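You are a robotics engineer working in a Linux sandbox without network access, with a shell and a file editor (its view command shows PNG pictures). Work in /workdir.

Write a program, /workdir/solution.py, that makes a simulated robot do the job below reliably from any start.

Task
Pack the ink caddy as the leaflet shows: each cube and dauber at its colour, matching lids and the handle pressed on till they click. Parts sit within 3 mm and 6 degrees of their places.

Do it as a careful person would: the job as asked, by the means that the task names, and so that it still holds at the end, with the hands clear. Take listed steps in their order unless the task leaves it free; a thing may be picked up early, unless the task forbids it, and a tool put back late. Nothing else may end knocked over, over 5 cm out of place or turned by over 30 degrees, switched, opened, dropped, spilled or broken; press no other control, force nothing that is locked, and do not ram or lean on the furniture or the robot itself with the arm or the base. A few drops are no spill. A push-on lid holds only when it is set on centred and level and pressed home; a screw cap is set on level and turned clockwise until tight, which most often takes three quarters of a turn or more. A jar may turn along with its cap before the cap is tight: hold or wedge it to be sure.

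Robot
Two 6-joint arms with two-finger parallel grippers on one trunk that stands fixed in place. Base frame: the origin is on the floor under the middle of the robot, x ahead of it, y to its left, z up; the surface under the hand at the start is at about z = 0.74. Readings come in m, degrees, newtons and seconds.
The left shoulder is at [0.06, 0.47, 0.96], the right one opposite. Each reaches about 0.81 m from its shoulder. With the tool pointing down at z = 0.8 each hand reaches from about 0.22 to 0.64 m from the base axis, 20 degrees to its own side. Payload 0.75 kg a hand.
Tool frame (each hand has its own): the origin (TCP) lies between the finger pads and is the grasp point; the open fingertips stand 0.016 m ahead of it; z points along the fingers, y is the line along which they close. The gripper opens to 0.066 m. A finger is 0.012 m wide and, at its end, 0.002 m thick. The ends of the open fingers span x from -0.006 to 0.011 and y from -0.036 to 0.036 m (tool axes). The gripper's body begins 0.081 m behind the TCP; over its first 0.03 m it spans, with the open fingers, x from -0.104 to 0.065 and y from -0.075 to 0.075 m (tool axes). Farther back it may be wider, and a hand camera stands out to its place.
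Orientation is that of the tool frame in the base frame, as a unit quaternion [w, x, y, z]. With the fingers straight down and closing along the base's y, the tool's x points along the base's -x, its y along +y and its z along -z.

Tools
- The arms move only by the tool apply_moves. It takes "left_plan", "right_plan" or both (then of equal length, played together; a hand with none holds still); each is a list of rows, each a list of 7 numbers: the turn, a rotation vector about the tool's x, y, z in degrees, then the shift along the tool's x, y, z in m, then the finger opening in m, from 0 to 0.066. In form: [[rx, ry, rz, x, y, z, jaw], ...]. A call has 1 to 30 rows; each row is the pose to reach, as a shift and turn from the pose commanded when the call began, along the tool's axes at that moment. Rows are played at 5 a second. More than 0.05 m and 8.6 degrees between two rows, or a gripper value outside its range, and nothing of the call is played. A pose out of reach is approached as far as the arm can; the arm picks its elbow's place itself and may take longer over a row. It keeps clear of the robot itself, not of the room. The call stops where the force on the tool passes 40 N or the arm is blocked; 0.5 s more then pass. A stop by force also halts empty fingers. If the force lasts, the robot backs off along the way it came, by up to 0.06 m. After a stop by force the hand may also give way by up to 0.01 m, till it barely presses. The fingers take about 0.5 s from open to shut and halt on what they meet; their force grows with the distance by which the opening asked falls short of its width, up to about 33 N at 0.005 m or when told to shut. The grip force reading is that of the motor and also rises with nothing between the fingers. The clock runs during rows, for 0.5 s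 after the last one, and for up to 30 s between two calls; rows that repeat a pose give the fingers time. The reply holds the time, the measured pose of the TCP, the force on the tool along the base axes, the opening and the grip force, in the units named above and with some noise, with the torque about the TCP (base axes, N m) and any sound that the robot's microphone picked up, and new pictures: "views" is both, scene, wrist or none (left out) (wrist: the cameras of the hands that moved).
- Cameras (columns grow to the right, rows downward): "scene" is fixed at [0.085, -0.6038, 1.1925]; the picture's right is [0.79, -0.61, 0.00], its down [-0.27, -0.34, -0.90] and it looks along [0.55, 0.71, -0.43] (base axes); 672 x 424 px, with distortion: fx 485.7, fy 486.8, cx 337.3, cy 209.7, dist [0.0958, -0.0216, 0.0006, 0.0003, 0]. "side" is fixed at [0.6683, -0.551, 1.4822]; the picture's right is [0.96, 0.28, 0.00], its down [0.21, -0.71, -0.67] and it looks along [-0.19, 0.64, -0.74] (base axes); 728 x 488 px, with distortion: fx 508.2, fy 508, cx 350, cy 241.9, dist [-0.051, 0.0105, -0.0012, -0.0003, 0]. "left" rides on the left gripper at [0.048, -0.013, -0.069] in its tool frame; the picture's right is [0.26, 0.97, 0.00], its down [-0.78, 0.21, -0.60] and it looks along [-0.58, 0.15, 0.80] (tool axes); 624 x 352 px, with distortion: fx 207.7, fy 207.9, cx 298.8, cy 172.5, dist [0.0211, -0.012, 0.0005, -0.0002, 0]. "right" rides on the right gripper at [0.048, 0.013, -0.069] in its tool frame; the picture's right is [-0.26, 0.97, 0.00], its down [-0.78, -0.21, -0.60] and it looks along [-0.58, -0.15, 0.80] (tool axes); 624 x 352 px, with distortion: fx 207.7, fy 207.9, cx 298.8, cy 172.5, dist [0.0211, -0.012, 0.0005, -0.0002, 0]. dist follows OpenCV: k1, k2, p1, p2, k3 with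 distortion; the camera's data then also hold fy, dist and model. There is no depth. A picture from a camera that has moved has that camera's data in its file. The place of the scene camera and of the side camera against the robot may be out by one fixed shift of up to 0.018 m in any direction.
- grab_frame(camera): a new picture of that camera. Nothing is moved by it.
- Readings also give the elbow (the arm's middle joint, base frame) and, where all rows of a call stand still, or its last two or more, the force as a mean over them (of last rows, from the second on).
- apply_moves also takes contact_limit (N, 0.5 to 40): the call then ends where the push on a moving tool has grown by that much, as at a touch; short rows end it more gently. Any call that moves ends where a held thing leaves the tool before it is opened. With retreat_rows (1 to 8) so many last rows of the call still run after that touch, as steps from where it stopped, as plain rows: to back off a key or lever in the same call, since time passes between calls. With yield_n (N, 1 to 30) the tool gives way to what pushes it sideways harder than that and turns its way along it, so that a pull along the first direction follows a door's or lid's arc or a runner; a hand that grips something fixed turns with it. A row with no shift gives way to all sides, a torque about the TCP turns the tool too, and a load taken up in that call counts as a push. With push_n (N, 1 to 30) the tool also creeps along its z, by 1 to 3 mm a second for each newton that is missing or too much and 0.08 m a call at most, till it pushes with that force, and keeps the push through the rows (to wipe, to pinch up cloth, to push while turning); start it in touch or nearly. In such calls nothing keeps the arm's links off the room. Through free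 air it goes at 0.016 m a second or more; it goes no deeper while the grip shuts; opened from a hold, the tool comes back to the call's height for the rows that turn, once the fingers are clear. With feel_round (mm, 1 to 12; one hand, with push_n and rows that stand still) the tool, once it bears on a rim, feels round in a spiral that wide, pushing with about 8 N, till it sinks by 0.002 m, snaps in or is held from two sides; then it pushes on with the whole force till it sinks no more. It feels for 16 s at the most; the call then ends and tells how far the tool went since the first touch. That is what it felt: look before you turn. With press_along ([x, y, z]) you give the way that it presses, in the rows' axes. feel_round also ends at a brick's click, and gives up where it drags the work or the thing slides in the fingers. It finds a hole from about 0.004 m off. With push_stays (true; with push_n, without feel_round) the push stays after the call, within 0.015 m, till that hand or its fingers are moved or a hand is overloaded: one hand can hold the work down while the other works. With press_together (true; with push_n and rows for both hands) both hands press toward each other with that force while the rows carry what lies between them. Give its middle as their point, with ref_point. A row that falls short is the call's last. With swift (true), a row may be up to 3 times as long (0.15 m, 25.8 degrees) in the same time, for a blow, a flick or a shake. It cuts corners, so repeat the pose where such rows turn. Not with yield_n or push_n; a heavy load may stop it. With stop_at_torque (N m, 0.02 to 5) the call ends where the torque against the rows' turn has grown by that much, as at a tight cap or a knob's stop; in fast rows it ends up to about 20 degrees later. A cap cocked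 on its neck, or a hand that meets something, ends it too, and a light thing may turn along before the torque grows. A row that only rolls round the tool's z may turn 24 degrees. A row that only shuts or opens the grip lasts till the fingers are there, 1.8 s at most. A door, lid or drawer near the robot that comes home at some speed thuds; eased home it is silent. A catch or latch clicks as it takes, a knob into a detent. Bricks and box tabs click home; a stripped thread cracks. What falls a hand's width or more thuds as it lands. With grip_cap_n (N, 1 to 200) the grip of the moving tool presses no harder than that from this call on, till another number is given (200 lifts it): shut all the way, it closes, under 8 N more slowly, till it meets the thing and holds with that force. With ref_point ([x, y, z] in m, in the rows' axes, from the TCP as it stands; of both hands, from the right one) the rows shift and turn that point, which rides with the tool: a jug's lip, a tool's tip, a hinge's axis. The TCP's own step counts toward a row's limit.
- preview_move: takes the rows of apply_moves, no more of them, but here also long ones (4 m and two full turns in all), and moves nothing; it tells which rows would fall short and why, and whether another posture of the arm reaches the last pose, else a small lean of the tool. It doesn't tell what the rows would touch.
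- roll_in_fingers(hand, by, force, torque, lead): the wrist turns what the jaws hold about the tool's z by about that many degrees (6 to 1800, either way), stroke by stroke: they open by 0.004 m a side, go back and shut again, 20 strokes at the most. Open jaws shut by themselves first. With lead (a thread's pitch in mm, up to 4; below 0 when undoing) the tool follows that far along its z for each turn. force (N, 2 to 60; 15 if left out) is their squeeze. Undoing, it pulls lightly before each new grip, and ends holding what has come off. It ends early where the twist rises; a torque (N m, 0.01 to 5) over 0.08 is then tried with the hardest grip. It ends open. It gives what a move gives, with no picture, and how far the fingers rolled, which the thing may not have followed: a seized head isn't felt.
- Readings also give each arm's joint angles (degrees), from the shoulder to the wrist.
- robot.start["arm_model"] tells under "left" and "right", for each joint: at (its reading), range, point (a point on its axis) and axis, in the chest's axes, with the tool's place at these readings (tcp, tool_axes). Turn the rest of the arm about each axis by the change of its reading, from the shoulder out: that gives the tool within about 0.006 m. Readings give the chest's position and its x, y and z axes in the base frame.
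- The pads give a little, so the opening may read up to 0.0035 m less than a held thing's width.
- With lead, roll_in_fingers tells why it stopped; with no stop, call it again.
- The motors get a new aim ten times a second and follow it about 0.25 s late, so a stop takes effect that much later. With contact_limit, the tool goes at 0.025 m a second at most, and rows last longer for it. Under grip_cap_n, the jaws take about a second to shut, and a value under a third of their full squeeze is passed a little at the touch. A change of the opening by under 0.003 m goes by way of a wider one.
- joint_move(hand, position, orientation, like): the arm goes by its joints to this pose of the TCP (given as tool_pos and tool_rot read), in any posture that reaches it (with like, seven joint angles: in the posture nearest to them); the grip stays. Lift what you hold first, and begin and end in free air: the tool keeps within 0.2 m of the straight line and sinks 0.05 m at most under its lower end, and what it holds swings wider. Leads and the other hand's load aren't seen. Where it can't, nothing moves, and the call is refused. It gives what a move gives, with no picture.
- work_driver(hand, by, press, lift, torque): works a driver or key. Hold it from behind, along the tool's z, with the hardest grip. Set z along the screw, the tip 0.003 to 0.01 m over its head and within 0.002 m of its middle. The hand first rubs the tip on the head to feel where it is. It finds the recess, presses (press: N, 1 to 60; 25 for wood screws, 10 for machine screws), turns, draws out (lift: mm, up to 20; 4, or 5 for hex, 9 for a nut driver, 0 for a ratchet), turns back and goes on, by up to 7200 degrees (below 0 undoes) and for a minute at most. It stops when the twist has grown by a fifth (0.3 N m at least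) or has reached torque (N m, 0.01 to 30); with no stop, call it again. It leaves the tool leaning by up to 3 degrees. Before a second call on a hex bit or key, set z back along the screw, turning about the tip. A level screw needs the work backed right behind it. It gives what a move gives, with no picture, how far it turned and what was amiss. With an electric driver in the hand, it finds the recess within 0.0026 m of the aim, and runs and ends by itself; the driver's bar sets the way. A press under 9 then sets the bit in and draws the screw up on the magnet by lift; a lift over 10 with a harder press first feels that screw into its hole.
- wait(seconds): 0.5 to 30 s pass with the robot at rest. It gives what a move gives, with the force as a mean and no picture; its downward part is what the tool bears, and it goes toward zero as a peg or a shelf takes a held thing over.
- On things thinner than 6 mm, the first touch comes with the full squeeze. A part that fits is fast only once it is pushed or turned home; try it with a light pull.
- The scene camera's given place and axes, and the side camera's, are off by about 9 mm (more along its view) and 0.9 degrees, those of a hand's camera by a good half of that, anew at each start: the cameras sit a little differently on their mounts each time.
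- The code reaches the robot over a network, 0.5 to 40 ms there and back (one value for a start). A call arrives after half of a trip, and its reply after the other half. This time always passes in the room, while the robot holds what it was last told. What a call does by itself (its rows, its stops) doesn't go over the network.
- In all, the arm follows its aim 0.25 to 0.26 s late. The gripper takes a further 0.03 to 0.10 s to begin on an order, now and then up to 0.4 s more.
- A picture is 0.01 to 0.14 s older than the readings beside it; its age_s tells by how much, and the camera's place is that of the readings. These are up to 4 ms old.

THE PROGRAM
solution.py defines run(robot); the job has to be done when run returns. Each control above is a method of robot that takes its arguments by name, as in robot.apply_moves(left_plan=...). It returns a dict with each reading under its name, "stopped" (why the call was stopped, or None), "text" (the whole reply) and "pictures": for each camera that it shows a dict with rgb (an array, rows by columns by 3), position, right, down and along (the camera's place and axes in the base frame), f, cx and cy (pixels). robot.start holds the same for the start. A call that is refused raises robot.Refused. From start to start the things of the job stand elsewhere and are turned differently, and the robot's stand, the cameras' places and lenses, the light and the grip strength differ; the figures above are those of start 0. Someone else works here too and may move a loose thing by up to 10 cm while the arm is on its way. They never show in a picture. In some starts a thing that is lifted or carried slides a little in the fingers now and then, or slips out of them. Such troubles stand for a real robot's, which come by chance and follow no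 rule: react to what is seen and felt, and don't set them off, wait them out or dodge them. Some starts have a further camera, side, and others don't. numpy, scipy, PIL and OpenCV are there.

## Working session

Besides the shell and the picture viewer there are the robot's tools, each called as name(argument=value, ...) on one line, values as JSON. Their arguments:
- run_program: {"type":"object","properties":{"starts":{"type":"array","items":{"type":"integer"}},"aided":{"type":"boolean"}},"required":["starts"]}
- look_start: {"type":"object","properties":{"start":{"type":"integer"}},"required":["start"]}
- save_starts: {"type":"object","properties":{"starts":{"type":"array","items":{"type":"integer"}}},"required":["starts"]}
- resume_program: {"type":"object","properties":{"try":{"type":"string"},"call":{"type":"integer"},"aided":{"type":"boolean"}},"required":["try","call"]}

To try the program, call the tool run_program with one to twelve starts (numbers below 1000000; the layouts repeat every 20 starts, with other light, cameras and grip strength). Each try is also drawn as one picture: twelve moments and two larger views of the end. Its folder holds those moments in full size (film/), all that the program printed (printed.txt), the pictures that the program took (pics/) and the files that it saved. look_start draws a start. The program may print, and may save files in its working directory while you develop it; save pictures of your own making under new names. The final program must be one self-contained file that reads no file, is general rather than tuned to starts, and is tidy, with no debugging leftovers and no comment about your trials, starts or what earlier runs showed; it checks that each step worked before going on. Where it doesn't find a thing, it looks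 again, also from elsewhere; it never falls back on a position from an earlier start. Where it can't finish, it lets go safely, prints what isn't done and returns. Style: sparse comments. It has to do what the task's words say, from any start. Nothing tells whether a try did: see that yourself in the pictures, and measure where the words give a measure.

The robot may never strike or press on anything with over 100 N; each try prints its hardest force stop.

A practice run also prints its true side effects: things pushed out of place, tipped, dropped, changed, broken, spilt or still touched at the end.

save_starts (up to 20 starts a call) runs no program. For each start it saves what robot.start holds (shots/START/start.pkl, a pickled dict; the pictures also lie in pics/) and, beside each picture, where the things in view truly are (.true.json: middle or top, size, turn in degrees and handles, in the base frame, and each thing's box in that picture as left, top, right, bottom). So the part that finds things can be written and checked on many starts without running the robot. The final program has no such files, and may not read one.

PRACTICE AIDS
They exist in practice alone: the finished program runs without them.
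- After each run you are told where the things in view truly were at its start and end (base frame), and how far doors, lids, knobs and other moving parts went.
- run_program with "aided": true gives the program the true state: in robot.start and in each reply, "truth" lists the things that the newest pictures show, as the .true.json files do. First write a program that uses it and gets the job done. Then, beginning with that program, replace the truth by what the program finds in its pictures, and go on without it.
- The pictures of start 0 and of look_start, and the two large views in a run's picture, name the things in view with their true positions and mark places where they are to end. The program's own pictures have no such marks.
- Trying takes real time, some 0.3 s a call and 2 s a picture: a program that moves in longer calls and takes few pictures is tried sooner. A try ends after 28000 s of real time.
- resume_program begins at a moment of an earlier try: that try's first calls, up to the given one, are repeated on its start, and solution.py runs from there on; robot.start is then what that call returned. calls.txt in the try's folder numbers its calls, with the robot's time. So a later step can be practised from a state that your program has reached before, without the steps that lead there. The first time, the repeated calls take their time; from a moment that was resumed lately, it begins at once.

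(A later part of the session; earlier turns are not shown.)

```bash
cd /workdir && cat src/f_parts.py
```

```text
# ---------------------------------------------------------------- the parts

def chroma(rgb):
    rgb = np.asarray(rgb, float)
    return rgb - rgb.mean(-1, keepdims=True)


PALETTE = {"red": (190, 45, 55), "orange": (220, 120, 45), "yellow": (220, 190, 45),
           "green": (70, 145, 65), "blue": (55, 120, 200), "purple": (120, 65, 170)}
TINT = {colour: unit(chroma(rgb)) for colour, rgb in PALETTE.items()}
WOOD, WALNUT = unit(chroma((200, 160, 115))), unit((-0.2, -0.7, -0.7))
FACES = np.array([X, Y, -X, -Y])


def stack_edges(eye, levels, contrast, corner=0.0):
    """Outline of a convex stack of squares, each given by its half width and height in millimetres."""
    half, z = np.array(levels).T * MM
    sides = [(FACES @ eye - half[i]) * (z[i + 1] - z[i]) + (eye[2] - z[i]) * (half[i] - half[i + 1]) > 0
             for i in range(len(z) - 1)]
    front = np.array([np.full(4, eye[2] < z[0]), *sides, np.full(4, eye[2] > z[-1])])
    rows = []
    for k, i in itertools.product(range(4), range(len(z))):
        out, along = FACES[k], FACES[(k + 1) % 4]
        if front[i, k] != front[i + 1, k]:
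            middle, end = out * half[i] + z[i] * Z, along * (half[i] - corner)
            rows.append(line_edge(middle - end, middle + end, unit(z.mean() * Z - middle), contrast, 7))
        if i and front[i, k] != front[i, (k + 1) % 4]:
            a, b = [(out + along) * (half[j] - corner) + z[j] * Z for j in (i - 1, i)]
            aside = unit(np.cross(Z, eye - a))
            aside *= np.sign(aside @ a)
            rows.append(line_edge(a + aside * corner, b + aside * corner, -aside, contrast, int(1 + (b - a)[2] / 0.0045)))
    return np.vstack(rows)


def box_edges(eye, box, contrast, counts):
    """Outline of an upright box, with so many samples on its edges along x, y and z."""
    centre, half, axes = box.pose[:3, 3], box.half, np.eye(3)
    rows = [np.zeros((0, 12))]
    for k, s, t in itertools.product(range(3), (1, -1), (1, -1)):
        i, j = (k + 1) % 3, (k + 2) % 3
        if counts[k] and (s * (eye - centre)[i] > half[i]) != (t * (eye - centre)[j] > half[j]):
            out, end = s * half[i] * axes[i] + t * half[j] * axes[j], half[k] * axes[k]
            rows.append(line_edge(centre + out - end, centre + out + end, -unit(out), contrast, counts[k]))
    return np.vstack(rows)


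def rod_edges(eye, radius, heights, contrast):
    toward, swing = np.arctan2(eye[1], eye[0]), np.arccos(min(radius / np.hypot(*eye[:2]), 1))
    outs = [np.array([np.cos(a), np.sin(a), 0]) for a in (toward - swing, toward + swing)]
    return np.vstack([edge_rows(out * radius + np.outer(heights, Z), Z, -out, contrast) for out in outs])


def arc_edges(eye, radius, height, inward, contrast, angles=(-50, -25, 0, 25, 50)):
    a = np.arctan2(eye[1], eye[0]) + rad(angles)
    out = np.c_[np.cos(a), np.sin(a), 0 * a]
    return edge_rows(out * radius + height * Z, np.cross(Z, out), inward, contrast)


def dome_edges(eye, radius, bottom, top, contrast):
    size = np.array([radius, radius, top - bottom])
    sight = (eye - bottom * Z) / size
    way, distance = unit(sight), norm(sight)
    across, a = unit(np.cross(way, Z)), rad(np.arange(0, 181, 18))[:, None]
    ball = way / distance + np.sqrt(max(1 - distance ** -2, 0)) * (np.cos(a) * across + np.sin(a) * np.cross(across, way))
    points, normals = ball * size + bottom * Z, unit(ball / size)
    return edge_rows(points, unit(np.cross(normals, eye - points)), -normals, contrast)


def face_spots(half, height, ticks):
    """Points and normals on the four sides of a square prism, given in millimetres."""
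    return np.array([[*(out * half + np.cross(Z, out) * tick + height * Z) * MM, *out] for out in FACES for tick in ticks])


def plate_spots(height, up, ticks):
    return np.array([[x * MM, y * MM, height * MM, 0, 0, up] for x in ticks for y in ticks])


def ring_spots(radius, height, rise=0):
    out = -circle_edge(np.zeros(3), 1, DARK, 8)[:, 6:9]
    return np.c_[(out * radius + height * Z) * MM, out * np.cos(rad(rise)) + Z * np.sin(rad(rise))]


def attitudes(tilts, headings, spins):
    return np.array([rz(rad(h)) @ ry(rad(t)) @ rz(rad(s)) for t in tilts for h in headings for s in spins])


SPINS, COMPASS, PITCHES = range(0, 90, 15), range(0, 360, 15), np.arange(-180, 180, 7.5)


class Part:
    """A thing to pack. Its frame has z up from the middle of its foot.

    pinch: where the fingertips go (x, z in millimetres) for a tool pitched so far from the part's axis
    depth: how far it sinks into its place
    aside: how far beside its place it hovers, to show against the deck
    skin: spots on its surface, by their colour
    """

    sides, round, clicks, pitches, aside, looseness = 4, False, False, (-10, 38), 0, 1

    def __init__(self, colour=None):
        self.colour, self.shade, self.tint = colour, colour, TINT.get(colour)
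        self.pose = self.place = None
        self.lost, self.packed, self.moves = True, False, 0
        self.spins = frame(rz(np.arange(self.sides) * 2 * np.pi / self.sides))
        x, z = (np.interp(abs(PITCHES), list(self.pinch), values) * MM for values in zip(*self.pinch.values()))
        self.crust = np.vstack([box.crust(6 * MM) for box in self.boxes])
        self.grasps = pointing(np.c_[x * np.sign(PITCHES), 0 * x, z], 0, PITCHES) @ shift(*-TIP)

    def __str__(self):
        return " ".join(filter(None, (self.colour, type(self).__name__.lower())))

    @property
    def middle(self):
        return apply(self.pose, self.height / 2 * Z)

    def bright_edges(self, eye):
        """The edges that no shadow can imitate."""
        return self.edges(eye)

    def fit(self, views, pose, pivot, sigma, screens=()):
        """Fits the part's pose, which may shift and turn about the pivot's axes by some sigma."""
        inside = inv(pivot) @ pose

        def placed(model):
            return lambda eye: edges_at(inside, model(apply(inv(inside), eye)))
        rough = fit_pose(views, placed(self.bright_edges), pivot, 2 * sigma, (6, 4, 3, 2), screens)
        fine = fit_pose(views, placed(self.edges), rough.pose, sigma, (2, 2), screens, pivot)
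        return Fit(fine.pose @ inside, np.sqrt(rough.share * fine.share), fine.count, hidden=fine.hidden)

    def fit_held(self, view, tool, hold):
        """How the part sits between the fingertips, in which it may have slid and turned."""
        best, lead = Fit(hold), -np.inf
        for sunk, angle in itertools.product((0, 3.5, -3.5, 7, -7, 10.5, -10.5), (0, 12, -12, 26, -26)):
            start = shift(*TIP - sunk * MM * unit(tool[2, :3] * [1, 0, 1])) @ frame(ry(rad(angle))) @ shift(*-TIP) @ hold
            odds = abs(sunk) / 120 + abs(angle) / 200
            if 1 - odds > lead:
                fit = self.fit([view], tool @ start, tool @ shift(*TIP), spread([1.5, 6, 1.5], [2.5, 0.7, 2.5]))
                if fit.share - odds > lead:
                    best, lead = Fit(inv(tool) @ fit.pose, fit.share), fit.share - odds
        return best

    def solids(self, pose):
        return [box.placed(pose) for box in self.boxes]

    def like(self, pose, other):
        """Of the poses that look the same as this one, the nearest to the other."""
        R = pose[:3, :3].T @ other[:3, :3]
        spin = np.arctan2(R[1, 0] - R[0, 1], R[0, 0] + R[1, 1])
        return pose @ frame(rz(spin if self.round else spin - wrap(spin, 2 * np.pi / self.sides)))

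    def rests(self, spot):
        """Poses in which the part can be put down at a spot, upright or on its side."""
        turns = np.r_[attitudes([0], [0], range(0, 360 // self.sides, 30)), attitudes([90], range(0, 360, 30), [0])]
        middles = spot - np.outer(apply(frame(turns), self.hull - self.height / 2 * Z)[..., 2].min(1), Z)
        return frame(turns, middles - turns[..., 2] * self.height / 2)


class Cube(Part):
    width, height, depth, aside = 33 * MM, 20 * MM, 6 * MM, 12 * MM
    pinch = {0: (0, 7.8), 45: (0, 11), 135: (0, 11), 180: (0, 5)}
    boxes = [block(16.5, 16.5, 0, 13.2), block(14, 14, 13.2, 19.7)]
    hull = np.vstack([box.corners for box in boxes])
    painted = tinged = boxes[1]
    skin = {None: np.r_[plate_spots(19.7, 1, (-9, 0, 9)), face_spots(14, 15.5, (-7, 7))],
            "black": np.r_[face_spots(16.5, 9.5, (-11, 0, 11)), plate_spots(0, -1, (-10, 0, 10))]}
    attitudes = [attitudes([0], [0], SPINS), attitudes([20], range(0, 360, 30), SPINS), attitudes([90], COMPASS, [0])]

    def bright_edges(self, eye):
        pad = stack_edges(eye, [(14.05, 13.2), (14.05, 16.4), (12.1, 19.7)], self.tint)
        return pad[~block(16, 16, 0, 12.5).hides(pad[:, :3], eye)]

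    def edges(self, eye):
        body = stack_edges(eye, [(16.4, 0), (16.5, 13.2)], DARK)
        return np.vstack([body[~block(14, 14, 13.2, 17).hides(body[:, :3], eye, 1.5 * MM)], self.bright_edges(eye)])

    def way_in(self, corner):
        """One corner dips into the pocket and slides to its walls; then the cube is levelled."""
        def tipped(along, up, tilt):
            pivot = corner * self.width / 2
            return frame(turn(np.cross(Z, corner) * rad(tilt)), pivot + (corner * along + Z * up) * MM) @ shift(*-pivot)
        return [(tipped(-2, 10, 5), 0 * Z), (tipped(-2, 3, 5), -5 * Z), (tipped(1.5, 3, 5), 0.5 * corner - 5 * Z),
                (tipped(1, 0, 0), 0.5 * corner - 6 * Z), (shift(), -8 * Z)]


class Lid(Part):
    width, height, depth, aside, clicks = 33.3 * MM, 10.6 * MM, 5.3 * MM, 12 * MM, True
    pinch = {0: (0, 2.4), 45: (0, 5.8), 135: (0, 5.8), 180: (0, 8.2)}
    boxes = [block(16.4, 16.4, 0, 10.6)]
    hull = boxes[0].corners
    painted = tinged = boxes[0]
    skin = {None: np.r_[plate_spots(10.6, 1, (-12.5, 12.5)), ring_spots(13.5, 10.6, 90), face_spots(16.4, 5, (-10, 0, 10)),
                        plate_spots(0, -1, (-10, 0, 10))],
            "white": ring_spots(7.5, 10.6, 90)}
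    attitudes = [attitudes([0], [0], SPINS), attitudes([18], range(0, 360, 30), SPINS), attitudes([180], [0], SPINS)]

    def __init__(self, colour):
        super().__init__(colour)
        self.shade = "pale " + colour

    def edges(self, eye):
        outline = stack_edges(eye, [(16.4, 0), (16.4, 10.6)], self.tint, 2.3 * MM)
        if eye[2] < self.height + 0.15 * norm(eye):
            return outline
        return np.vstack([outline, circle_edge(self.height * Z, 10 * MM, unit(-self.tint - 0.7 * DARK))])

    def way_in(self, corner):
        return [(shift(z=8 * MM), 0 * Z), (shift(z=-MM), -3 * Z), (shift(z=-MM), -15 * Z)]


class Dauber(Part):
    width, height, depth, sides, round = 16 * MM, 48 * MM, 12 * MM, 24, True
    pinch = {0: (0, 30), 30: (0.5, 30), 45: (1.5, 30), 90: (5, 26), 135: (1.5, 20), 180: (0, 18)}
    boxes = [block(7.3, 7.3, 0, 47)]
    hull = np.r_[ring_spots(7.8, 0), ring_spots(7.8, 42), ring_spots(3, 48)][:, :3]
    painted, tinged = block(7, 7, 29, 47), boxes[0]
    skin = {None: np.r_[plate_spots(48, 1, [0]), ring_spots(4.5, 46, 55), ring_spots(7.6, 41, 10), ring_spots(7.8, 32.5)],
            "wood": np.vstack([ring_spots(7.8, height) for height in (3, 10, 17, 24)])}
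    attitudes = [attitudes([0], [0], [0]), attitudes([90], COMPASS, [0]), attitudes([66], COMPASS, [0])]

    def edges(self, eye):
        endwise = abs(unit(eye - self.height / 2 * Z)[2])
        paint, wood = unit(self.tint - 0.6 * WOOD), unit(WOOD + 0.5 * endwise * DARK)
        body = np.linspace(3, 26, 1 + int(8 * np.sqrt(1 - endwise ** 2))) * MM
        return np.vstack([rod_edges(eye, 7.7 * MM, body, wood), rod_edges(eye, 7.8 * MM, [32 * MM], self.tint),
                          dome_edges(eye, 7.7 * MM, 41 * MM, 48 * MM, self.tint), arc_edges(eye, 7.8 * MM, 29 * MM, Z, paint),
                          arc_edges(eye, 7.5 * MM * np.sign(eye[2]), 0.5 * MM, Z, wood)])

    def way_in(self, corner):
        return [(shift(z=16 * MM), 0 * Z), (shift(z=7 * MM), 0 * Z), (shift(), -3 * Z)]


class Handle(Part):
    width, height, depth, sides, clicks, pitches = 16 * MM, 91 * MM, 12 * MM, 2, True, (-16, 23)
    pinch = {0: (0, 77), 30: (0, 79)}
    boxes = [block(91.5, 7.5, 72, 90.5), block(4.7, 6.8, 0, 72, 87), block(4.7, 6.8, 0, 72, -87)]
    hull = np.vstack([box.corners for box in boxes])
    painted = tinged = boxes[0]
    looseness = np.array([0.2, 0.2, 0.2, 1, 1, 1])
    skin = {None: np.array([[x * MM, y * 7.5 * MM, (90.5 if y == 0 else 81) * MM, 0, y, y == 0]
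                            for x in range(-84, 85, 14) for y in (-1, 0, 1)])}
    attitudes = []

    def __init__(self):
        super().__init__()
        self.shade = "walnut"

    def edges(self, eye):
        rows = []
        for box, counts in zip(self.boxes, [(30, 3, 3), (0, 0, 14), (0, 0, 14)]):
            edges = box_edges(eye, box, WALNUT, counts)
            for other in self.boxes:
                if other is not box:
                    edges = edges[~other.hides(edges[:, :3], eye, 1.5 * MM)]
            rows.append(edges)
        return np.vstack(rows)

    def way_in(self, corner):
        return [(shift(z=16 * MM), 0 * Z), (shift(z=10 * MM), -4 * Z), (shift(z=6 * MM), -10 * Z), (shift(), -10 * Z), (shift(), -21 * Z)]
```

```bash
cd /workdir && cat src/g_arm.py src/h_scene.py
```

```text
# ---------------------------------------------------------------- arm control

class Setback(Exception):
    """A step did not work; the robot withdraws and tries again."""


class CaddyLost(Setback):
    """The caddy has to be sought again."""


STIFFNESS = np.array([155, 265, 260, 70, 40, 10])


def lead(q, sense):
    """How far past these angles the joints are told to go, against weight and friction, when moving in this sense."""
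    lower = np.sin(q[1] + q[2])
    weight = -np.array([0, 1.17 * np.sin(q[1] + BEND) + 0.78 * lower, 0.41 * lower, 0, 0, 0])
    return rad(weight + sense * np.array([0.14, 0.38 - 0.56 * weight[1], 0.42, 0.18, 0.2, 0.15]))


def eased(count):
    s = np.arange(1, count + 1) / count
    return s * s * (3 - 2 * s)


def between(A, B, share):
    return frame(A[:3, :3] @ turn(share * turn_of(A[:3, :3].T @ B[:3, :3])), A[:3, 3] + share * (B - A)[:3, 3])


def arc(hand, start, end):
    """A path on which the joints turn evenly."""
    poses = [forward(hand, start + share * (end - start)) for share in np.linspace(0, 1, 9)]
    distance, angle = np.max([apart(A, B) for A, B in zip(poses, poses[1:])], 0)
    return [start + share * (end - start) for share in eased(int(12 * max(distance / 0.032, angle / 7)) + 2)]


def stepped(hand, start, end):
    """The way between two commands, in steps that a row can make."""
    distance, angle = apart(forward(hand, start), forward(hand, end))
    return np.linspace(start, end, int(max(distance / 0.046, angle / 8)) + 2)[1:]


class Arm:
    """One arm, driven in calibrated coordinates. Its soft joints are told to go past their aims."""

    def __init__(self, robot, hand, calibration):
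        self.robot, self.hand, self.calibration = robot, hand, calibration
        self.jaw, self.clicks = OPEN, 0
        self.load = self.hold = self.pitch = None
        self.read(robot.start)
        self.synchronise()

    def read(self, reply):
        self.q = joints_read(self.hand, reply)
        self.reply, self.opening = reply, reply[f"{self.hand}_width"]
        self.clicks += str(reply.get("heard")).count("snap") - str(reply.get("heard")).count("pop")

    def synchronise(self):
        """Makes the commanded pose known, which all rows refer to."""
        self.command = self.q + lead(self.q, 0)
        T = forward(self.hand, self.command)
        x, y, z, w = Rotation.from_matrix(T[:3, :3]).as_quat()
        try:
            self.read(self.robot.joint_move(hand=self.hand, position=T[:3, 3].tolist(), orientation=[w, x, y, z],
                                            like=list(self.reply[f"{self.hand}_joint angles"])))
        except self.robot.Refused:
            self.command = self.q
        self.aim, self.sense, self.bias, self.force = self.q, np.zeros(6), np.zeros(6), np.zeros(3)

    @property
    def pose(self):
        return self.calibration.tool(self.hand, self.q)

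    @property
    def target(self):
        return self.calibration.tool(self.hand, self.aim)

    def joints_for(self, T):
        return self.calibration.joints(self.hand, T)

    def outline(self):
        """Points on the gripper and its load, in the tool's frame."""
        load = [apply(self.hold, self.load.hull)] if self.load else []
        return np.vstack([gripper(max(self.jaw, self.opening)), *load])

    def send(self, commands):
        back = inv(forward(self.hand, self.command))
        steps = [twist_of(back @ forward(self.hand, command)) for command in commands]
        rows = np.array([[*deg(step[:3]), *step[3:], self.jaw] for step in steps]).tolist()
        self.read(self.robot.apply_moves(**{f"{self.hand}_plan": rows}, views="none"))
        self.command, stopped = commands[-1], self.reply["stopped"]
        if stopped:
            self.synchronise()
            raise Setback(f"the {self.hand} arm was stopped: {stopped}")

    def give(self, q, force):
        """The joints' deflection when the fingertips push with this force."""
        T, J = forward(self.hand, q), jacobian(self.hand, q)
        push = T[:3, :3].T @ force
        return J.T @ np.r_[np.cross(TIP, push), push] / STIFFNESS

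    def play(self, path, forces=None):
        """Follows a path of joint angles, in free air or pushing with these forces."""
        commands, last = [], self.aim
        for k, q in enumerate(path):
            going = abs(q - last) > rad(0.05)
            self.sense, last = np.where(going, np.sign(q - last), self.sense), np.where(going, q, last)
            commands.append(q + lead(q, self.sense) + self.bias + (0 if forces is None else self.give(q, forces[k])))
        rows = [row for a, b in zip([self.command, *commands], [*commands, commands[-1]]) for row in stepped(self.hand, a, b)]
        for k in range(0, len(rows), 30):
            self.send(rows[k:k + 30])
        self.aim, self.force = path[-1], np.zeros(3) if forces is None else forces[-1]
        if forces is None:
            self.bias, self.aim = self.bias + 0.6 * (self.aim - self.q), self.q

    def line(self, A, B, step=0.02):
        """A straight path, with rows of at most this length."""
        distance, angle = apart(A, B)
        return [self.joints_for(between(A, B, share)) for share in eased(int(1.5 * max(distance / step, angle / 5)) + 1)]

    def slide(self, T, step=0.02):
        self.play(self.line(self.target, T, step))

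    def settle(self, T):
        for _ in range(4):
            self.slide(T, 0.01)
            if norm((self.pose - T)[:2, 3]) < 0.6 * MM:
                break

    def work(self, stages, step=2 * MM):
        """Moves the tool slowly, in touch with something, through stages that each give a pose and a force."""
        path, forces = [], []
        for (A, a), (B, b) in zip([(self.target, self.force), *stages], stages):
            distance, angle = apart(A, B)
            count = int(max(distance / step, angle / 1.5, norm(b - a) / 5)) + 1
            shares = np.minimum(np.arange(1, count + 2) / count, 1)
            path += [self.joints_for(between(A, B, s)) for s in shares]
            forces += [a + s * (b - a) for s in shares]
        self.play(path, forces)

    def relax(self):
        """Takes the push off without pulling back."""
        self.aim, self.sense = self.q, np.zeros(6)
        self.play([self.q] * 2, [0 * Z] * 2)

    def grip(self, opening):
        self.jaw = opening
        self.send([self.command] * 2)

    def holds(self, part):
        return -3.6 * MM < self.opening - part.width < 0

    def picture(self):
        return View(self.robot.grab_frame(camera=self.hand)["pictures"][self.hand], self.hand, self.q, self.opening)

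    def look(self):
        view = self.picture()
        self.calibration.place(view)
        hide_fingers(view, self.calibration.mounts[self.hand])
        return view


# ---------------------------------------------------------------- what is where

JITTER = np.r_[np.zeros((1, 6)), np.random.default_rng(0).normal(size=(120, 6))]
HALO = unit(np.array([way for way in itertools.product((-1, -0.4, 0.4, 1), repeat=3) if max(map(abs, way)) == 1]))
HALO /= abs(HALO).max(1, keepdims=True)
WORKTOP, STAND = Box(shift(0.5, 0, TABLE - 0.05), (0.6, 0.9, 0.05)), Box(shift(0, 0, 0.8), (0.168, 0.7, 0.035))
WAYS = rz(rad(range(0, 360, 45)))[:, :2, 0]
FOUND, SURE = 0.3, 0.45


def top_of(boxes, points, grow=0.0):
    """Height of the highest of these upright boxes at each point, or of the table."""
    height = np.full(points.shape[:-1], TABLE)
    for box in boxes:
        inside = abs((points - box.pose[:3, 3]) @ box.pose[:3, :2]) < box.half[:2] + grow
        height = np.maximum(height, (inside[..., 0] & inside[..., 1]) * (box.pose[2, 3] + box.half[2]))
    return height


def better(*finds):
    return max(finds, key=lambda find: find[1])


class Scene:
    """Where everything was last seen."""

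    def __init__(self):
        self.mats, self.handle = both_mats(), Handle()
        self.cubes, self.lids, self.daubers = ([kind(colour) for colour in HUES] for kind in (Cube, Lid, Dauber))
        self.steps = [self.cubes, self.lids, self.daubers, [self.handle]]
        self.parts = sum(self.steps, [])
        self.caddy = self.leaflet = None

    def floors(self):
        return [mat.felt.placed(mat.pose) for mat in self.mats.values() if mat.pose is not None]

    def holders(self):
        holders = [box.placed(mat.pose) for mat in self.mats.values() if mat.pose is not None for box in mat.holders]
        return holders + [box.placed(self.caddy) for box in CADDY_BOXES if self.caddy is not None]

    def things(self, but=None):
        return [box for part in self.parts if not part.lost and part is not but for box in part.solids(part.pose)]

    def obstacles(self, but=None):
        leaflet = [] if self.leaflet is None else [LEAFLET.placed(self.leaflet)]
        return [STAND, *leaflet, *self.holders(), *self.things(but)]

    def assign(self, slots):
        self.handle.place = shift(z=DECK)
        for cube, lid, dauber in zip(self.cubes, self.lids, self.daubers):
            slot = slots[cube.colour]
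            cube.place, lid.place = shift(*pocket(slot)), shift(*pocket(slot, POCKET_FLOOR + 14.4 * MM))
            dauber.place = shift(*hole(slot, DECK))

    def put_caddy(self, pose):
        self.caddy = flat(*pose[:2, 3], yaw_of(pose))
        for part in self.parts:
            if part.packed:
                part.pose = self.caddy @ part.place

    def note_packed(self, part):
        part.pose, part.lost, part.packed = self.caddy @ part.place, False, True

    def follow_caddy(self, view, screens=()):
        """The caddy's pose as this view has it."""
        screens = [*self.screens(None, self.caddy), *screens]
        for step in [(0, 0), *(5 * MM * WAYS), *(11 * MM * WAYS)]:
            fit = fit_pose([view], caddy_edges, self.caddy @ shift(*step), spread(1.5, 4), (8, 6, 4, 3, 2, 2), screens)
            if fit.share > 0.62 and fit.count > 22:
                self.put_caddy(fit.pose)
                return fit.pose
        raise CaddyLost("the caddy is not where it was")

    def likeness(self, part, poses, views):
        """How well the colours in the views agree with the part at each pose, from 0 to 1, and how much of it is in view."""
        halo = apply(part.painted.pose, HALO * (part.painted.half + 3.5 * MM))
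        groups = [(spots[:, :3], spots[:, 3:], shade or part.shade) for shade, spots in part.skin.items()]
        score, shown = 1, []
        for spots, normals, shade in groups + [(halo, None, part.shade)]:
            points = apply(poses, spots)
            bare = 1 if normals is None else points[..., 2] > top_of(self.holders(), points, -2 * MM) - MM
            agreed = weights = seen = np.zeros(len(poses))
            for view in views:
                pixels = view.project(points)
                free = sample(view.free, pixels) > 0.99
                if not free.any():
                    continue
                eye = (view.pose[:3, 3] - poses[:, None, :3, 3]) @ poses[:, :3, :3]
                value = sample(view.shade(shade), pixels)
                if normals is None:
                    value, facing = 1 - value, ~part.tinged.hides(2 * spots - eye, eye, 2.5 * MM)
                else:
                    facing = np.maximum((unit(eye - spots) * normals) @ np.ones(3) - 0.15, 0)
                weight, nearness = facing * bare * free, (0.15 / norm(eye[:, 0], axis=1)) ** 2
                seen = np.maximum(seen, weight.sum(1) / (facing.sum(1) + 1e-6))
                agreed, weights = agreed + nearness * (weight * value).sum(1), weights + nearness * weight.sum(1)
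            score = score * ((agreed + 0.1) / (weights + 0.2)) ** (2 if normals is None else 1 if shade == part.shade else 0.5)
            shown.append(seen)
        return score, shown[0]

    def resting(self, part, turns, view, pixel):
        """Poses with these turns in which the part rests on something and its paint shows at the pixel."""
        centre, levels = part.painted.pose[:3, 3], TABLE + np.array([[0], [MAT], [DECK], [SPINE]])
        hull = apply(frame(turns), part.hull - centre)
        lowest = hull[np.arange(len(turns)), hull[..., 2].argmin(1)]
        middles = view.on_plane(pixel, levels - lowest[:, 2])
        caddy = [box.placed(self.caddy) for box in CADDY_BOXES]
        floor, top = top_of(self.floors(), middles + lowest, -6 * MM), top_of(self.floors() + caddy, middles + lowest, 6 * MM)
        poses = frame(turns, middles - turns @ centre)[(floor < levels + 2 * MM) & (top > levels - 2 * MM)]
        return poses

    def unrest(self, part, poses):
        """How far the part would be from resting at each pose: sunk into something, or unsupported on one side."""
        points = apply(poses, part.crust)
        aside = (points - apply(poses, [part.height / 2 * Z]))[..., :2] @ WAYS.T > -MM
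        upright = poses[:, 2, 2, None] > 0.99
        clear = np.min([box.distance(points) for box in [WORKTOP, *self.floors()]], 0)
        for box in self.holders():
            clear = np.minimum(clear, np.where(upright, abs(box.distance(points)), box.distance(points)))
        for box in self.things(part):
            if box.distance(poses[:, :3, 3]).min() < 0.05:
                clear = np.minimum(clear, box.distance(points))
        least = clear.min(1)
        return np.where(aside, clear[..., None], 1).min(1).max(1) - least + np.maximum(abs(least) - 2.5 * MM, 0)

    def possible(self, part, poses):
        """No part is inside another or behind the leaflet, only an upright one can be inside a holder, and most lie the right way up."""
        core, page = apply(poses, np.outer([0.15, 0.5, 0.85], part.height * Z)), LEAFLET.placed(self.leaflet)
        free = (poses[:, 2, 2] > 0.9) | (np.min([box.distance(core) for box in self.holders()], (0, 2)) > MM)
        free &= ~page.hides(core[:, 1] - 6 * MM * X, np.array([0, self.leaflet[1, 3], TABLE + 0.05]))
        for box in self.things(part):
            free &= box.distance(core[:, 1]) > -MM
        usual = np.where(poses[:, 2, 2] > (-0.5 if part.round else 0.5), 1, 0.5)
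        return free * usual * (0.5 + 0.5 / (1 + (self.unrest(part, poses) / (3 * MM)) ** 4))

    def merit(self, part, poses, views):
        likeness, shown = self.likeness(part, poses, views)
        return likeness * np.minimum(shown / 0.8, 1) * self.possible(part, poses)

    def screens(self, part, pose):
        """The boxes that may hide some of a thing."""
        boxes = self.things(part) + (self.holders() if part else [])
        return [box for box in boxes if box.distance(pose[:3, 3]) < (0.08 if part else 0.15)]

    def refit(self, part, guess, views):
        """Fits a guessed pose to the colours and then to the edges; a level part stays level. Gives the pose and how good it is."""
        pose, level, centre = guess, not 0.04 < abs(guess[2, 2]) < 0.999, part.painted.pose[:3, 3]
        for scale in (1, 0.4):
            steps = JITTER * scale * spread([0, 0, 6], [3.5, 3.5, 0]) * part.looseness
            turns = rz(steps[:, 2]) @ pose[:3, :3]
            poses = frame(turns, apply(pose, centre) + steps[:, 3:] - turns @ centre)
            pose = poses[(self.likeness(part, poses, views)[0] - 0.01 * norm(JITTER, axis=1)).argmax()]
        sigma = spread([0.5, 0.5, 8], [3, 3, 1.5]) if level else spread(15, [3, 3, 2.5])
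        fits = [part.fit(views, start, shift(*apply(start, centre)), sigma, self.screens(part, start)) for start in (guess, pose)]
        merits = self.merit(part, np.array([fit.pose for fit in fits]), views)
        return better(*[(part.like(fit.pose, guess), min(2 * merit, np.sqrt(merit), 1.5 * (1 - fit.hidden) ** 2) * fit.share * (1 if level else 0.9))
                        for fit, merit in zip(fits, merits)])

    def seats(self, part):
        """Poses in which a holder would keep the part."""
        rack = [self.mats["left"].pose @ shift(*spot[:2], MAT) for spot in RACK_HOLES] if part.round else []
        return [self.caddy @ part.place, *rack]

    def shown(self, part, pose, view):
        return self.likeness(part, pose[None], [view])[1][0] > 0.5

    def find(self, part, views, around=(0, 0, 0), within=np.inf):
        """Searches the views for the part, or only so near to a spot. Gives the best pose and how good it is."""
        patches, twins = [], [box for twin in self.parts if twin is not part and twin.colour == part.colour and not twin.lost
                              for box in twin.solids(twin.pose)]
        for view, shade in itertools.product(views, {part.colour or part.shade, part.shade}):
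            for pixel, area in view.patches(shade):
                spot, eye = view.on_plane(pixel, TABLE + 0.02), view.pose[:3, 3]
                size = np.sqrt(area) * norm(spot - eye) / view.focal[0] / part.width
                printed = LEAFLET.placed(self.leaflet).hides(view.on_plane(pixel, TABLE + 0.06), eye)
                taken = any(box.hides(view.on_plane(pixel, TABLE), eye) for box in twins)
                if 0.3 < size < 3 and norm(spot - eye) < 0.45 and norm((spot - around)[:2]) < within and not (printed or taken):
                    patches.append((view, pixel))
        best = (None, 0)
        for turns in part.attitudes:
            guesses = [seat for seat in self.seats(part) if turns is part.attitudes[0] and norm((seat[:3, 3] - around)[:2]) < within]
            for view, pixel in patches:
                poses = self.resting(part, turns, view, pixel)
                if len(poses):
                    guesses += list(poses[np.argsort(-self.merit(part, poses, [view]))[:3]])
            scores = self.merit(part, np.array(guesses), views) if guesses else []
            for score, guess in sorted(zip(scores, guesses), key=lambda pair: -pair[0])[:3]:
                if score > max(0.4 * best[1], 0.03):
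                    close = sorted(views, key=lambda view: norm((view.pose - guess)[:3, 3]) - self.shown(part, guess, view))
                    best = better(best, self.refit(part, guess, close[:3]))
        return best

    def trace(self, part, guess, views, within):
        """The part's pose, at or within a distance of a guess, and how good it is."""
        pose, score = self.refit(part, guess, views)
        if score < 0.8:
            other, rival = self.find(part, views, guess[:3, 3], within)
            if rival > 1.1 * score:
                return part.like(other, guess), rival
        return pose, score

    def update(self, view, focus):
        """Follows a part and the loose parts around it."""
        spot = focus.middle
        pose, score = self.trace(focus, focus.pose, [view], 0.14)
        focus.pose, focus.lost = (pose, False) if score > FOUND else (focus.pose, True)
        for part in self.parts:
            if not (part is focus or part.packed or part.lost) and norm(part.middle - spot) < 0.18:
                near = norm(part.middle - spot) < 0.09 and self.shown(part, part.pose, view)
                pose, score = self.trace(part, part.pose, [view], 0.05) if near else self.find(part, [view], spot, 0.08)
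                if score > SURE:
                    part.pose = pose

    def seated(self, part, view, caddy):
        """Whether the view, which has the caddy at this pose, shows the part in its place."""
        goal = caddy @ part.place
        fit = part.fit([view], goal, goal, spread(4, 2.5), self.screens(part, goal))
        distance, angle = apart(goal, part.like(fit.pose, goal))
        return fit.share > 0.4 and self.likeness(part, fit.pose[None], [view])[0][0] > 0.2 and distance < 2.5 * MM and angle < 5
```

```bash
cd /workdir && cat src/i_plan.py
```

```text
# ---------------------------------------------------------------- planning

REGRASP, BERTH = 6, 0.325
BACK = Box(shift(0.9, 0, TABLE), (0.22, 0.9, 0.11))


def parking(hand):
    return pointing((0.33, 0.4 * SIDE[hand], 0.98))


def gaps(boxes, points):
    """The distance of each box from each set of points."""
    low, high = points.min((0, 1)), points.max((0, 1))
    rows = [box.distance(points).min(1) for box in boxes if box.distance((low + high) / 2) < norm(high - low) / 2 + 0.02]
    return np.array([np.ones(len(points)), *rows])


def trail(caddy, hook, pull):
    """The caddy's poses as a point of it is pulled along the table."""
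    poses = [caddy]
    for step in [pull / 12] * 12:
        arm = poses[-1][:3, :3] @ hook * [1, 1, 0]
        R = rz(np.cross(arm, step)[2] / (0.07 ** 2 + arm @ arm))
        poses.append(frame(R @ poses[-1][:3, :3], poses[-1][:3, 3] + step + arm - R @ arm))
    return np.array(poses)


class Move:
    """One hand takes a part from a pose to another, or to its place."""

    def __init__(self, hand, pitch, opening, source, target, packs):
        self.hand, self.pitch, self.opening = hand, pitch, opening
        self.source, self.target, self.packs = source, target, packs


class Planner:
    """Chooses poses by their cost, which is infinite where an arm doesn't reach or the gripper would touch something."""

    def __init__(self, scene, calibration):
        self.scene, self.calibration = scene, calibration

    def strain(self, hand, tools):
        q = self.calibration.joints(hand, np.array([tools, moved(tools, 0.06 * Z)]))
        slack = deg(np.minimum(q - LOWEST, HIGHEST - q)).min((0, -1))
        return np.where(slack > 0, 2 * np.exp(-abs(slack) / 6) + 0.15 * q[0, ..., 5] ** 2, np.inf)

    def crowding(self, tools, opening, but=None):
        points = apply(tools, gripper(opening))
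        sweep = np.concatenate([points + rise * upward(tools)[:, None] for rise in (0, 0.02, 0.05)], 1)
        below, beside = gaps([WORKTOP, *self.scene.floors()], points), gaps(self.scene.obstacles(but), sweep)
        cost = 1.5 * np.exp(-abs(below) / (3 * MM)).sum(0) + 3 * np.exp(-abs(beside) / (4 * MM)).sum(0)
        return np.where(np.minimum(below.min(0), beside.min(0)) > 0, cost, np.inf)

    def costs(self, part, poses, opening, most_roll=5):
        """The cost of each grasp, by the part's pose, the hand, the pitch and the side that is taken."""
        tools = poses[:, None, None] @ part.spins @ part.grasps[:, None]
        lean, roll = deg(np.arctan2(-tools[..., 2, 0], -tools[..., 2, 2])), deg(np.arcsin(abs(tools[..., 2, 1]).clip(0, 1)))
        worth = (abs(lean) < 56) & (roll < most_roll)
        tools, cost = tools[worth], ((lean[worth] - 12) / 25) ** 2 + (roll[worth] / 14) ** 2
        cost = cost + np.array([self.strain(hand, tools) for hand in SIDE])
        reached = np.isfinite(cost).any(0)
        if reached.any():
            cost[:, reached] += self.crowding(tools[reached], opening, part)
        costs = np.full((2, *worth.shape), np.inf)
        costs[:, worth] = cost
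        return costs.swapaxes(0, 1)

    def rests(self, part, opening, avoid=()):
        """Poses of the part at a few clear spots of the table, and their costs."""
        grid = np.stack(np.meshgrid(np.arange(0.26, 0.6, 0.02), np.arange(-0.44, 0.45, 0.02), TABLE), -1).reshape(-1, 3)
        room = np.min([box.distance(grid) for box in [*self.scene.floors(), *self.scene.obstacles(part), *avoid]], 0)
        spots = [grid[(np.minimum(room, 0.08) - 0.2 * norm(grid[:, :2] - anchor, axis=1) + (room > 0.04)).argmax()]
                 for anchor in ((0.34, 0.3), (0.34, -0.3), (0.5, 0))]
        poses = [part.rests(spot) for spot in spots]
        return np.concatenate(poses), np.concatenate([self.costs(part, group, opening) for group in poses])

    def plan(self, part, avoid=None):
        """The first move of the cheapest way to the part's place; or, with boxes to avoid, a move to a clear spot."""
        goal = self.scene.caddy @ part.place
        last = self.costs(part, goal[None], part.width + 9 * MM)
        last[:, :, (PITCHES < part.pitches[0]) | (PITCHES > part.pitches[1])] = np.inf
        for opening in part.width + np.array([13, 6]) * MM:
            first = self.costs(part, part.pose[None], opening, 32)[0]
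            poses, costs, onward = goal[None], last, np.zeros(1)
            if avoid is not None:
                poses, costs = self.rests(part, opening, avoid)
                onward = REGRASP * (poses[:, 2, 2] < 0.5)
            elif not (first.min(-1) + last.min(-1)).min() < REGRASP + first.min() + last.min():
                poses, costs = (np.concatenate(pair) for pair in zip((poses, costs), self.rests(part, opening)))
                between_poses = (costs.min(-1)[:, None] + costs.min(-1)).min((2, 3)) + REGRASP
                onward = np.r_[0, np.full(len(poses) - 1, np.inf)]
                for _ in range(3):
                    onward = np.minimum(onward, (between_poses + onward).min(1))
            total = first.min(-1) + costs.min(-1) + onward[:, None, None]
            k, hand, pitch = np.unravel_index(total.argmin(), total.shape)
            if np.isfinite(total.min()):
                source, target = (part.spins[cost[hand, pitch].argmin()] for cost in (first, costs[k]))
                return Move(list(SIDE)[hand], pitch, opening, part.pose @ source, poses[k] @ target, avoid is None and k == 0)
        return None

    def rest_for(self, part, hand, pitch):
        """Where a hand can put down the part it holds."""
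        poses, costs = self.rests(part, part.width + 13 * MM)
        costs = costs[:, list(SIDE).index(hand), pitch]
        k, side = np.unravel_index(costs.argmin(), costs.shape)
        return poses[k] @ part.spins[side]

    def vantage(self, spot, distance, swerve=0, hands=tuple(SIDE)):
        """The hand and the tool pose that look down on a spot most easily."""
        leans, options = np.arange(0, 46, 5), []
        for hand, short in itertools.product(hands, (0, 0.04, 0.08, 0.14)):
            aim = spot + short * unit((parking(hand)[:3, 3] - spot) * [1, 1, 0])
            tools = pointing(aim, bearing(hand, aim) + swerve, leans) @ shift(0.01, 0, -distance)
            costs = self.strain(hand, tools) + self.crowding(tools, OPEN) + (leans / 20) ** 2 + 150 * short
            costs[gaps([BACK], apply(tools, gripper(OPEN))).min(0) < 0] = np.inf
            options += [(cost, hand, tool) for cost, tool in zip(costs, tools)]
        cost, hand, tool = min(options, key=lambda option: option[0])
        if not np.isfinite(cost):
            raise Setback("no arm can look there")
        return hand, tool

    def lookout(self, hand, holder):
        """A pose from which a hand sees both legs of the handle while the other hand, at this pose, sets it in."""
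        headings = np.arange(-180, 180, 10)
        tools = pointing(apply(self.scene.caddy, 0.045 * Z), headings, 40) @ shift(0.02, 0, -0.16)
        other = Box(holder @ shift(-0.02, 0, -0.15), (0.09, 0.08, 0.1))
        costs = self.strain(hand, tools) + self.crowding(tools, OPEN) + 4 * np.cos(rad(headings) - yaw_of(self.scene.caddy)) ** 2
        costs += 5 * np.exp(-gaps([other], apply(tools, gripper(OPEN))).min(0) / 0.012)
        costs += 10 * (SIDE[hand] * np.sin(rad(headings)) > 0.2)
        return tools[costs.argmin()]

    def haul(self):
        """The hole by which to draw the caddy into both arms' reach, the pull, and the poses that it passes."""
        scene, options = self.scene, []
        rim = apply(shift(z=5 * MM), square_edges(np.zeros(3), 0.104, 0.086, DARK, 9)[:, :3])
        taken = [dauber.place[:2, 3] for dauber in scene.daubers if dauber.packed]
        for hook, y in itertools.product(map(hole, SLOTS), np.arange(-0.03, 0.031, 0.015)):
            if not any(norm(hook[:2] - place) < MM for place in taken):
                pull = np.array([BERTH, y, TABLE]) - scene.caddy[:3, 3]
                poses = trail(scene.caddy, hook, pull)
                points = apply(poses[1:], rim)
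                loose = [box for part in scene.parts if not (part.lost or part.packed) for box in part.solids(part.pose)]
                cost = abs(poses[-1, 1, 3]) / 0.02 + apart(poses[0], poses[-1])[1] / 15 - poses[0, :3, :3] @ hook @ unit(pull) / 0.05
                cost += 6 * np.exp(-gaps(scene.floors(), points).min() / 0.006) + 2 * (gaps(loose, points).min(1) < 0.012).sum()
                options.append((cost, hook, pull, poses))
        return min(options, key=lambda option: option[0])[1:]

    def hooking(self, spot, pull):
        """The hand, heading and lean with which the fingertips get from a spot to the end of a pull."""
        leans, options = np.arange(10, 41, 2.5), []
        for hand, swerve in itertools.product(SIDE, (0, 15, -15)):
            heading = bearing(hand, spot) + swerve
            ends = [pointing(end, heading, leans) @ shift(*-TIP) for end in (spot, spot + pull)]
            costs = self.strain(hand, ends[0]) + self.strain(hand, ends[1]) + (leans / 15) ** 2 + abs(heading) / 60
            costs += self.crowding(moved(ends[0], 0.008 * Z), 0)
            options += [(cost, hand, heading, lean) for cost, lean in zip(costs, leans)]
        return min(options)[1:]
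```

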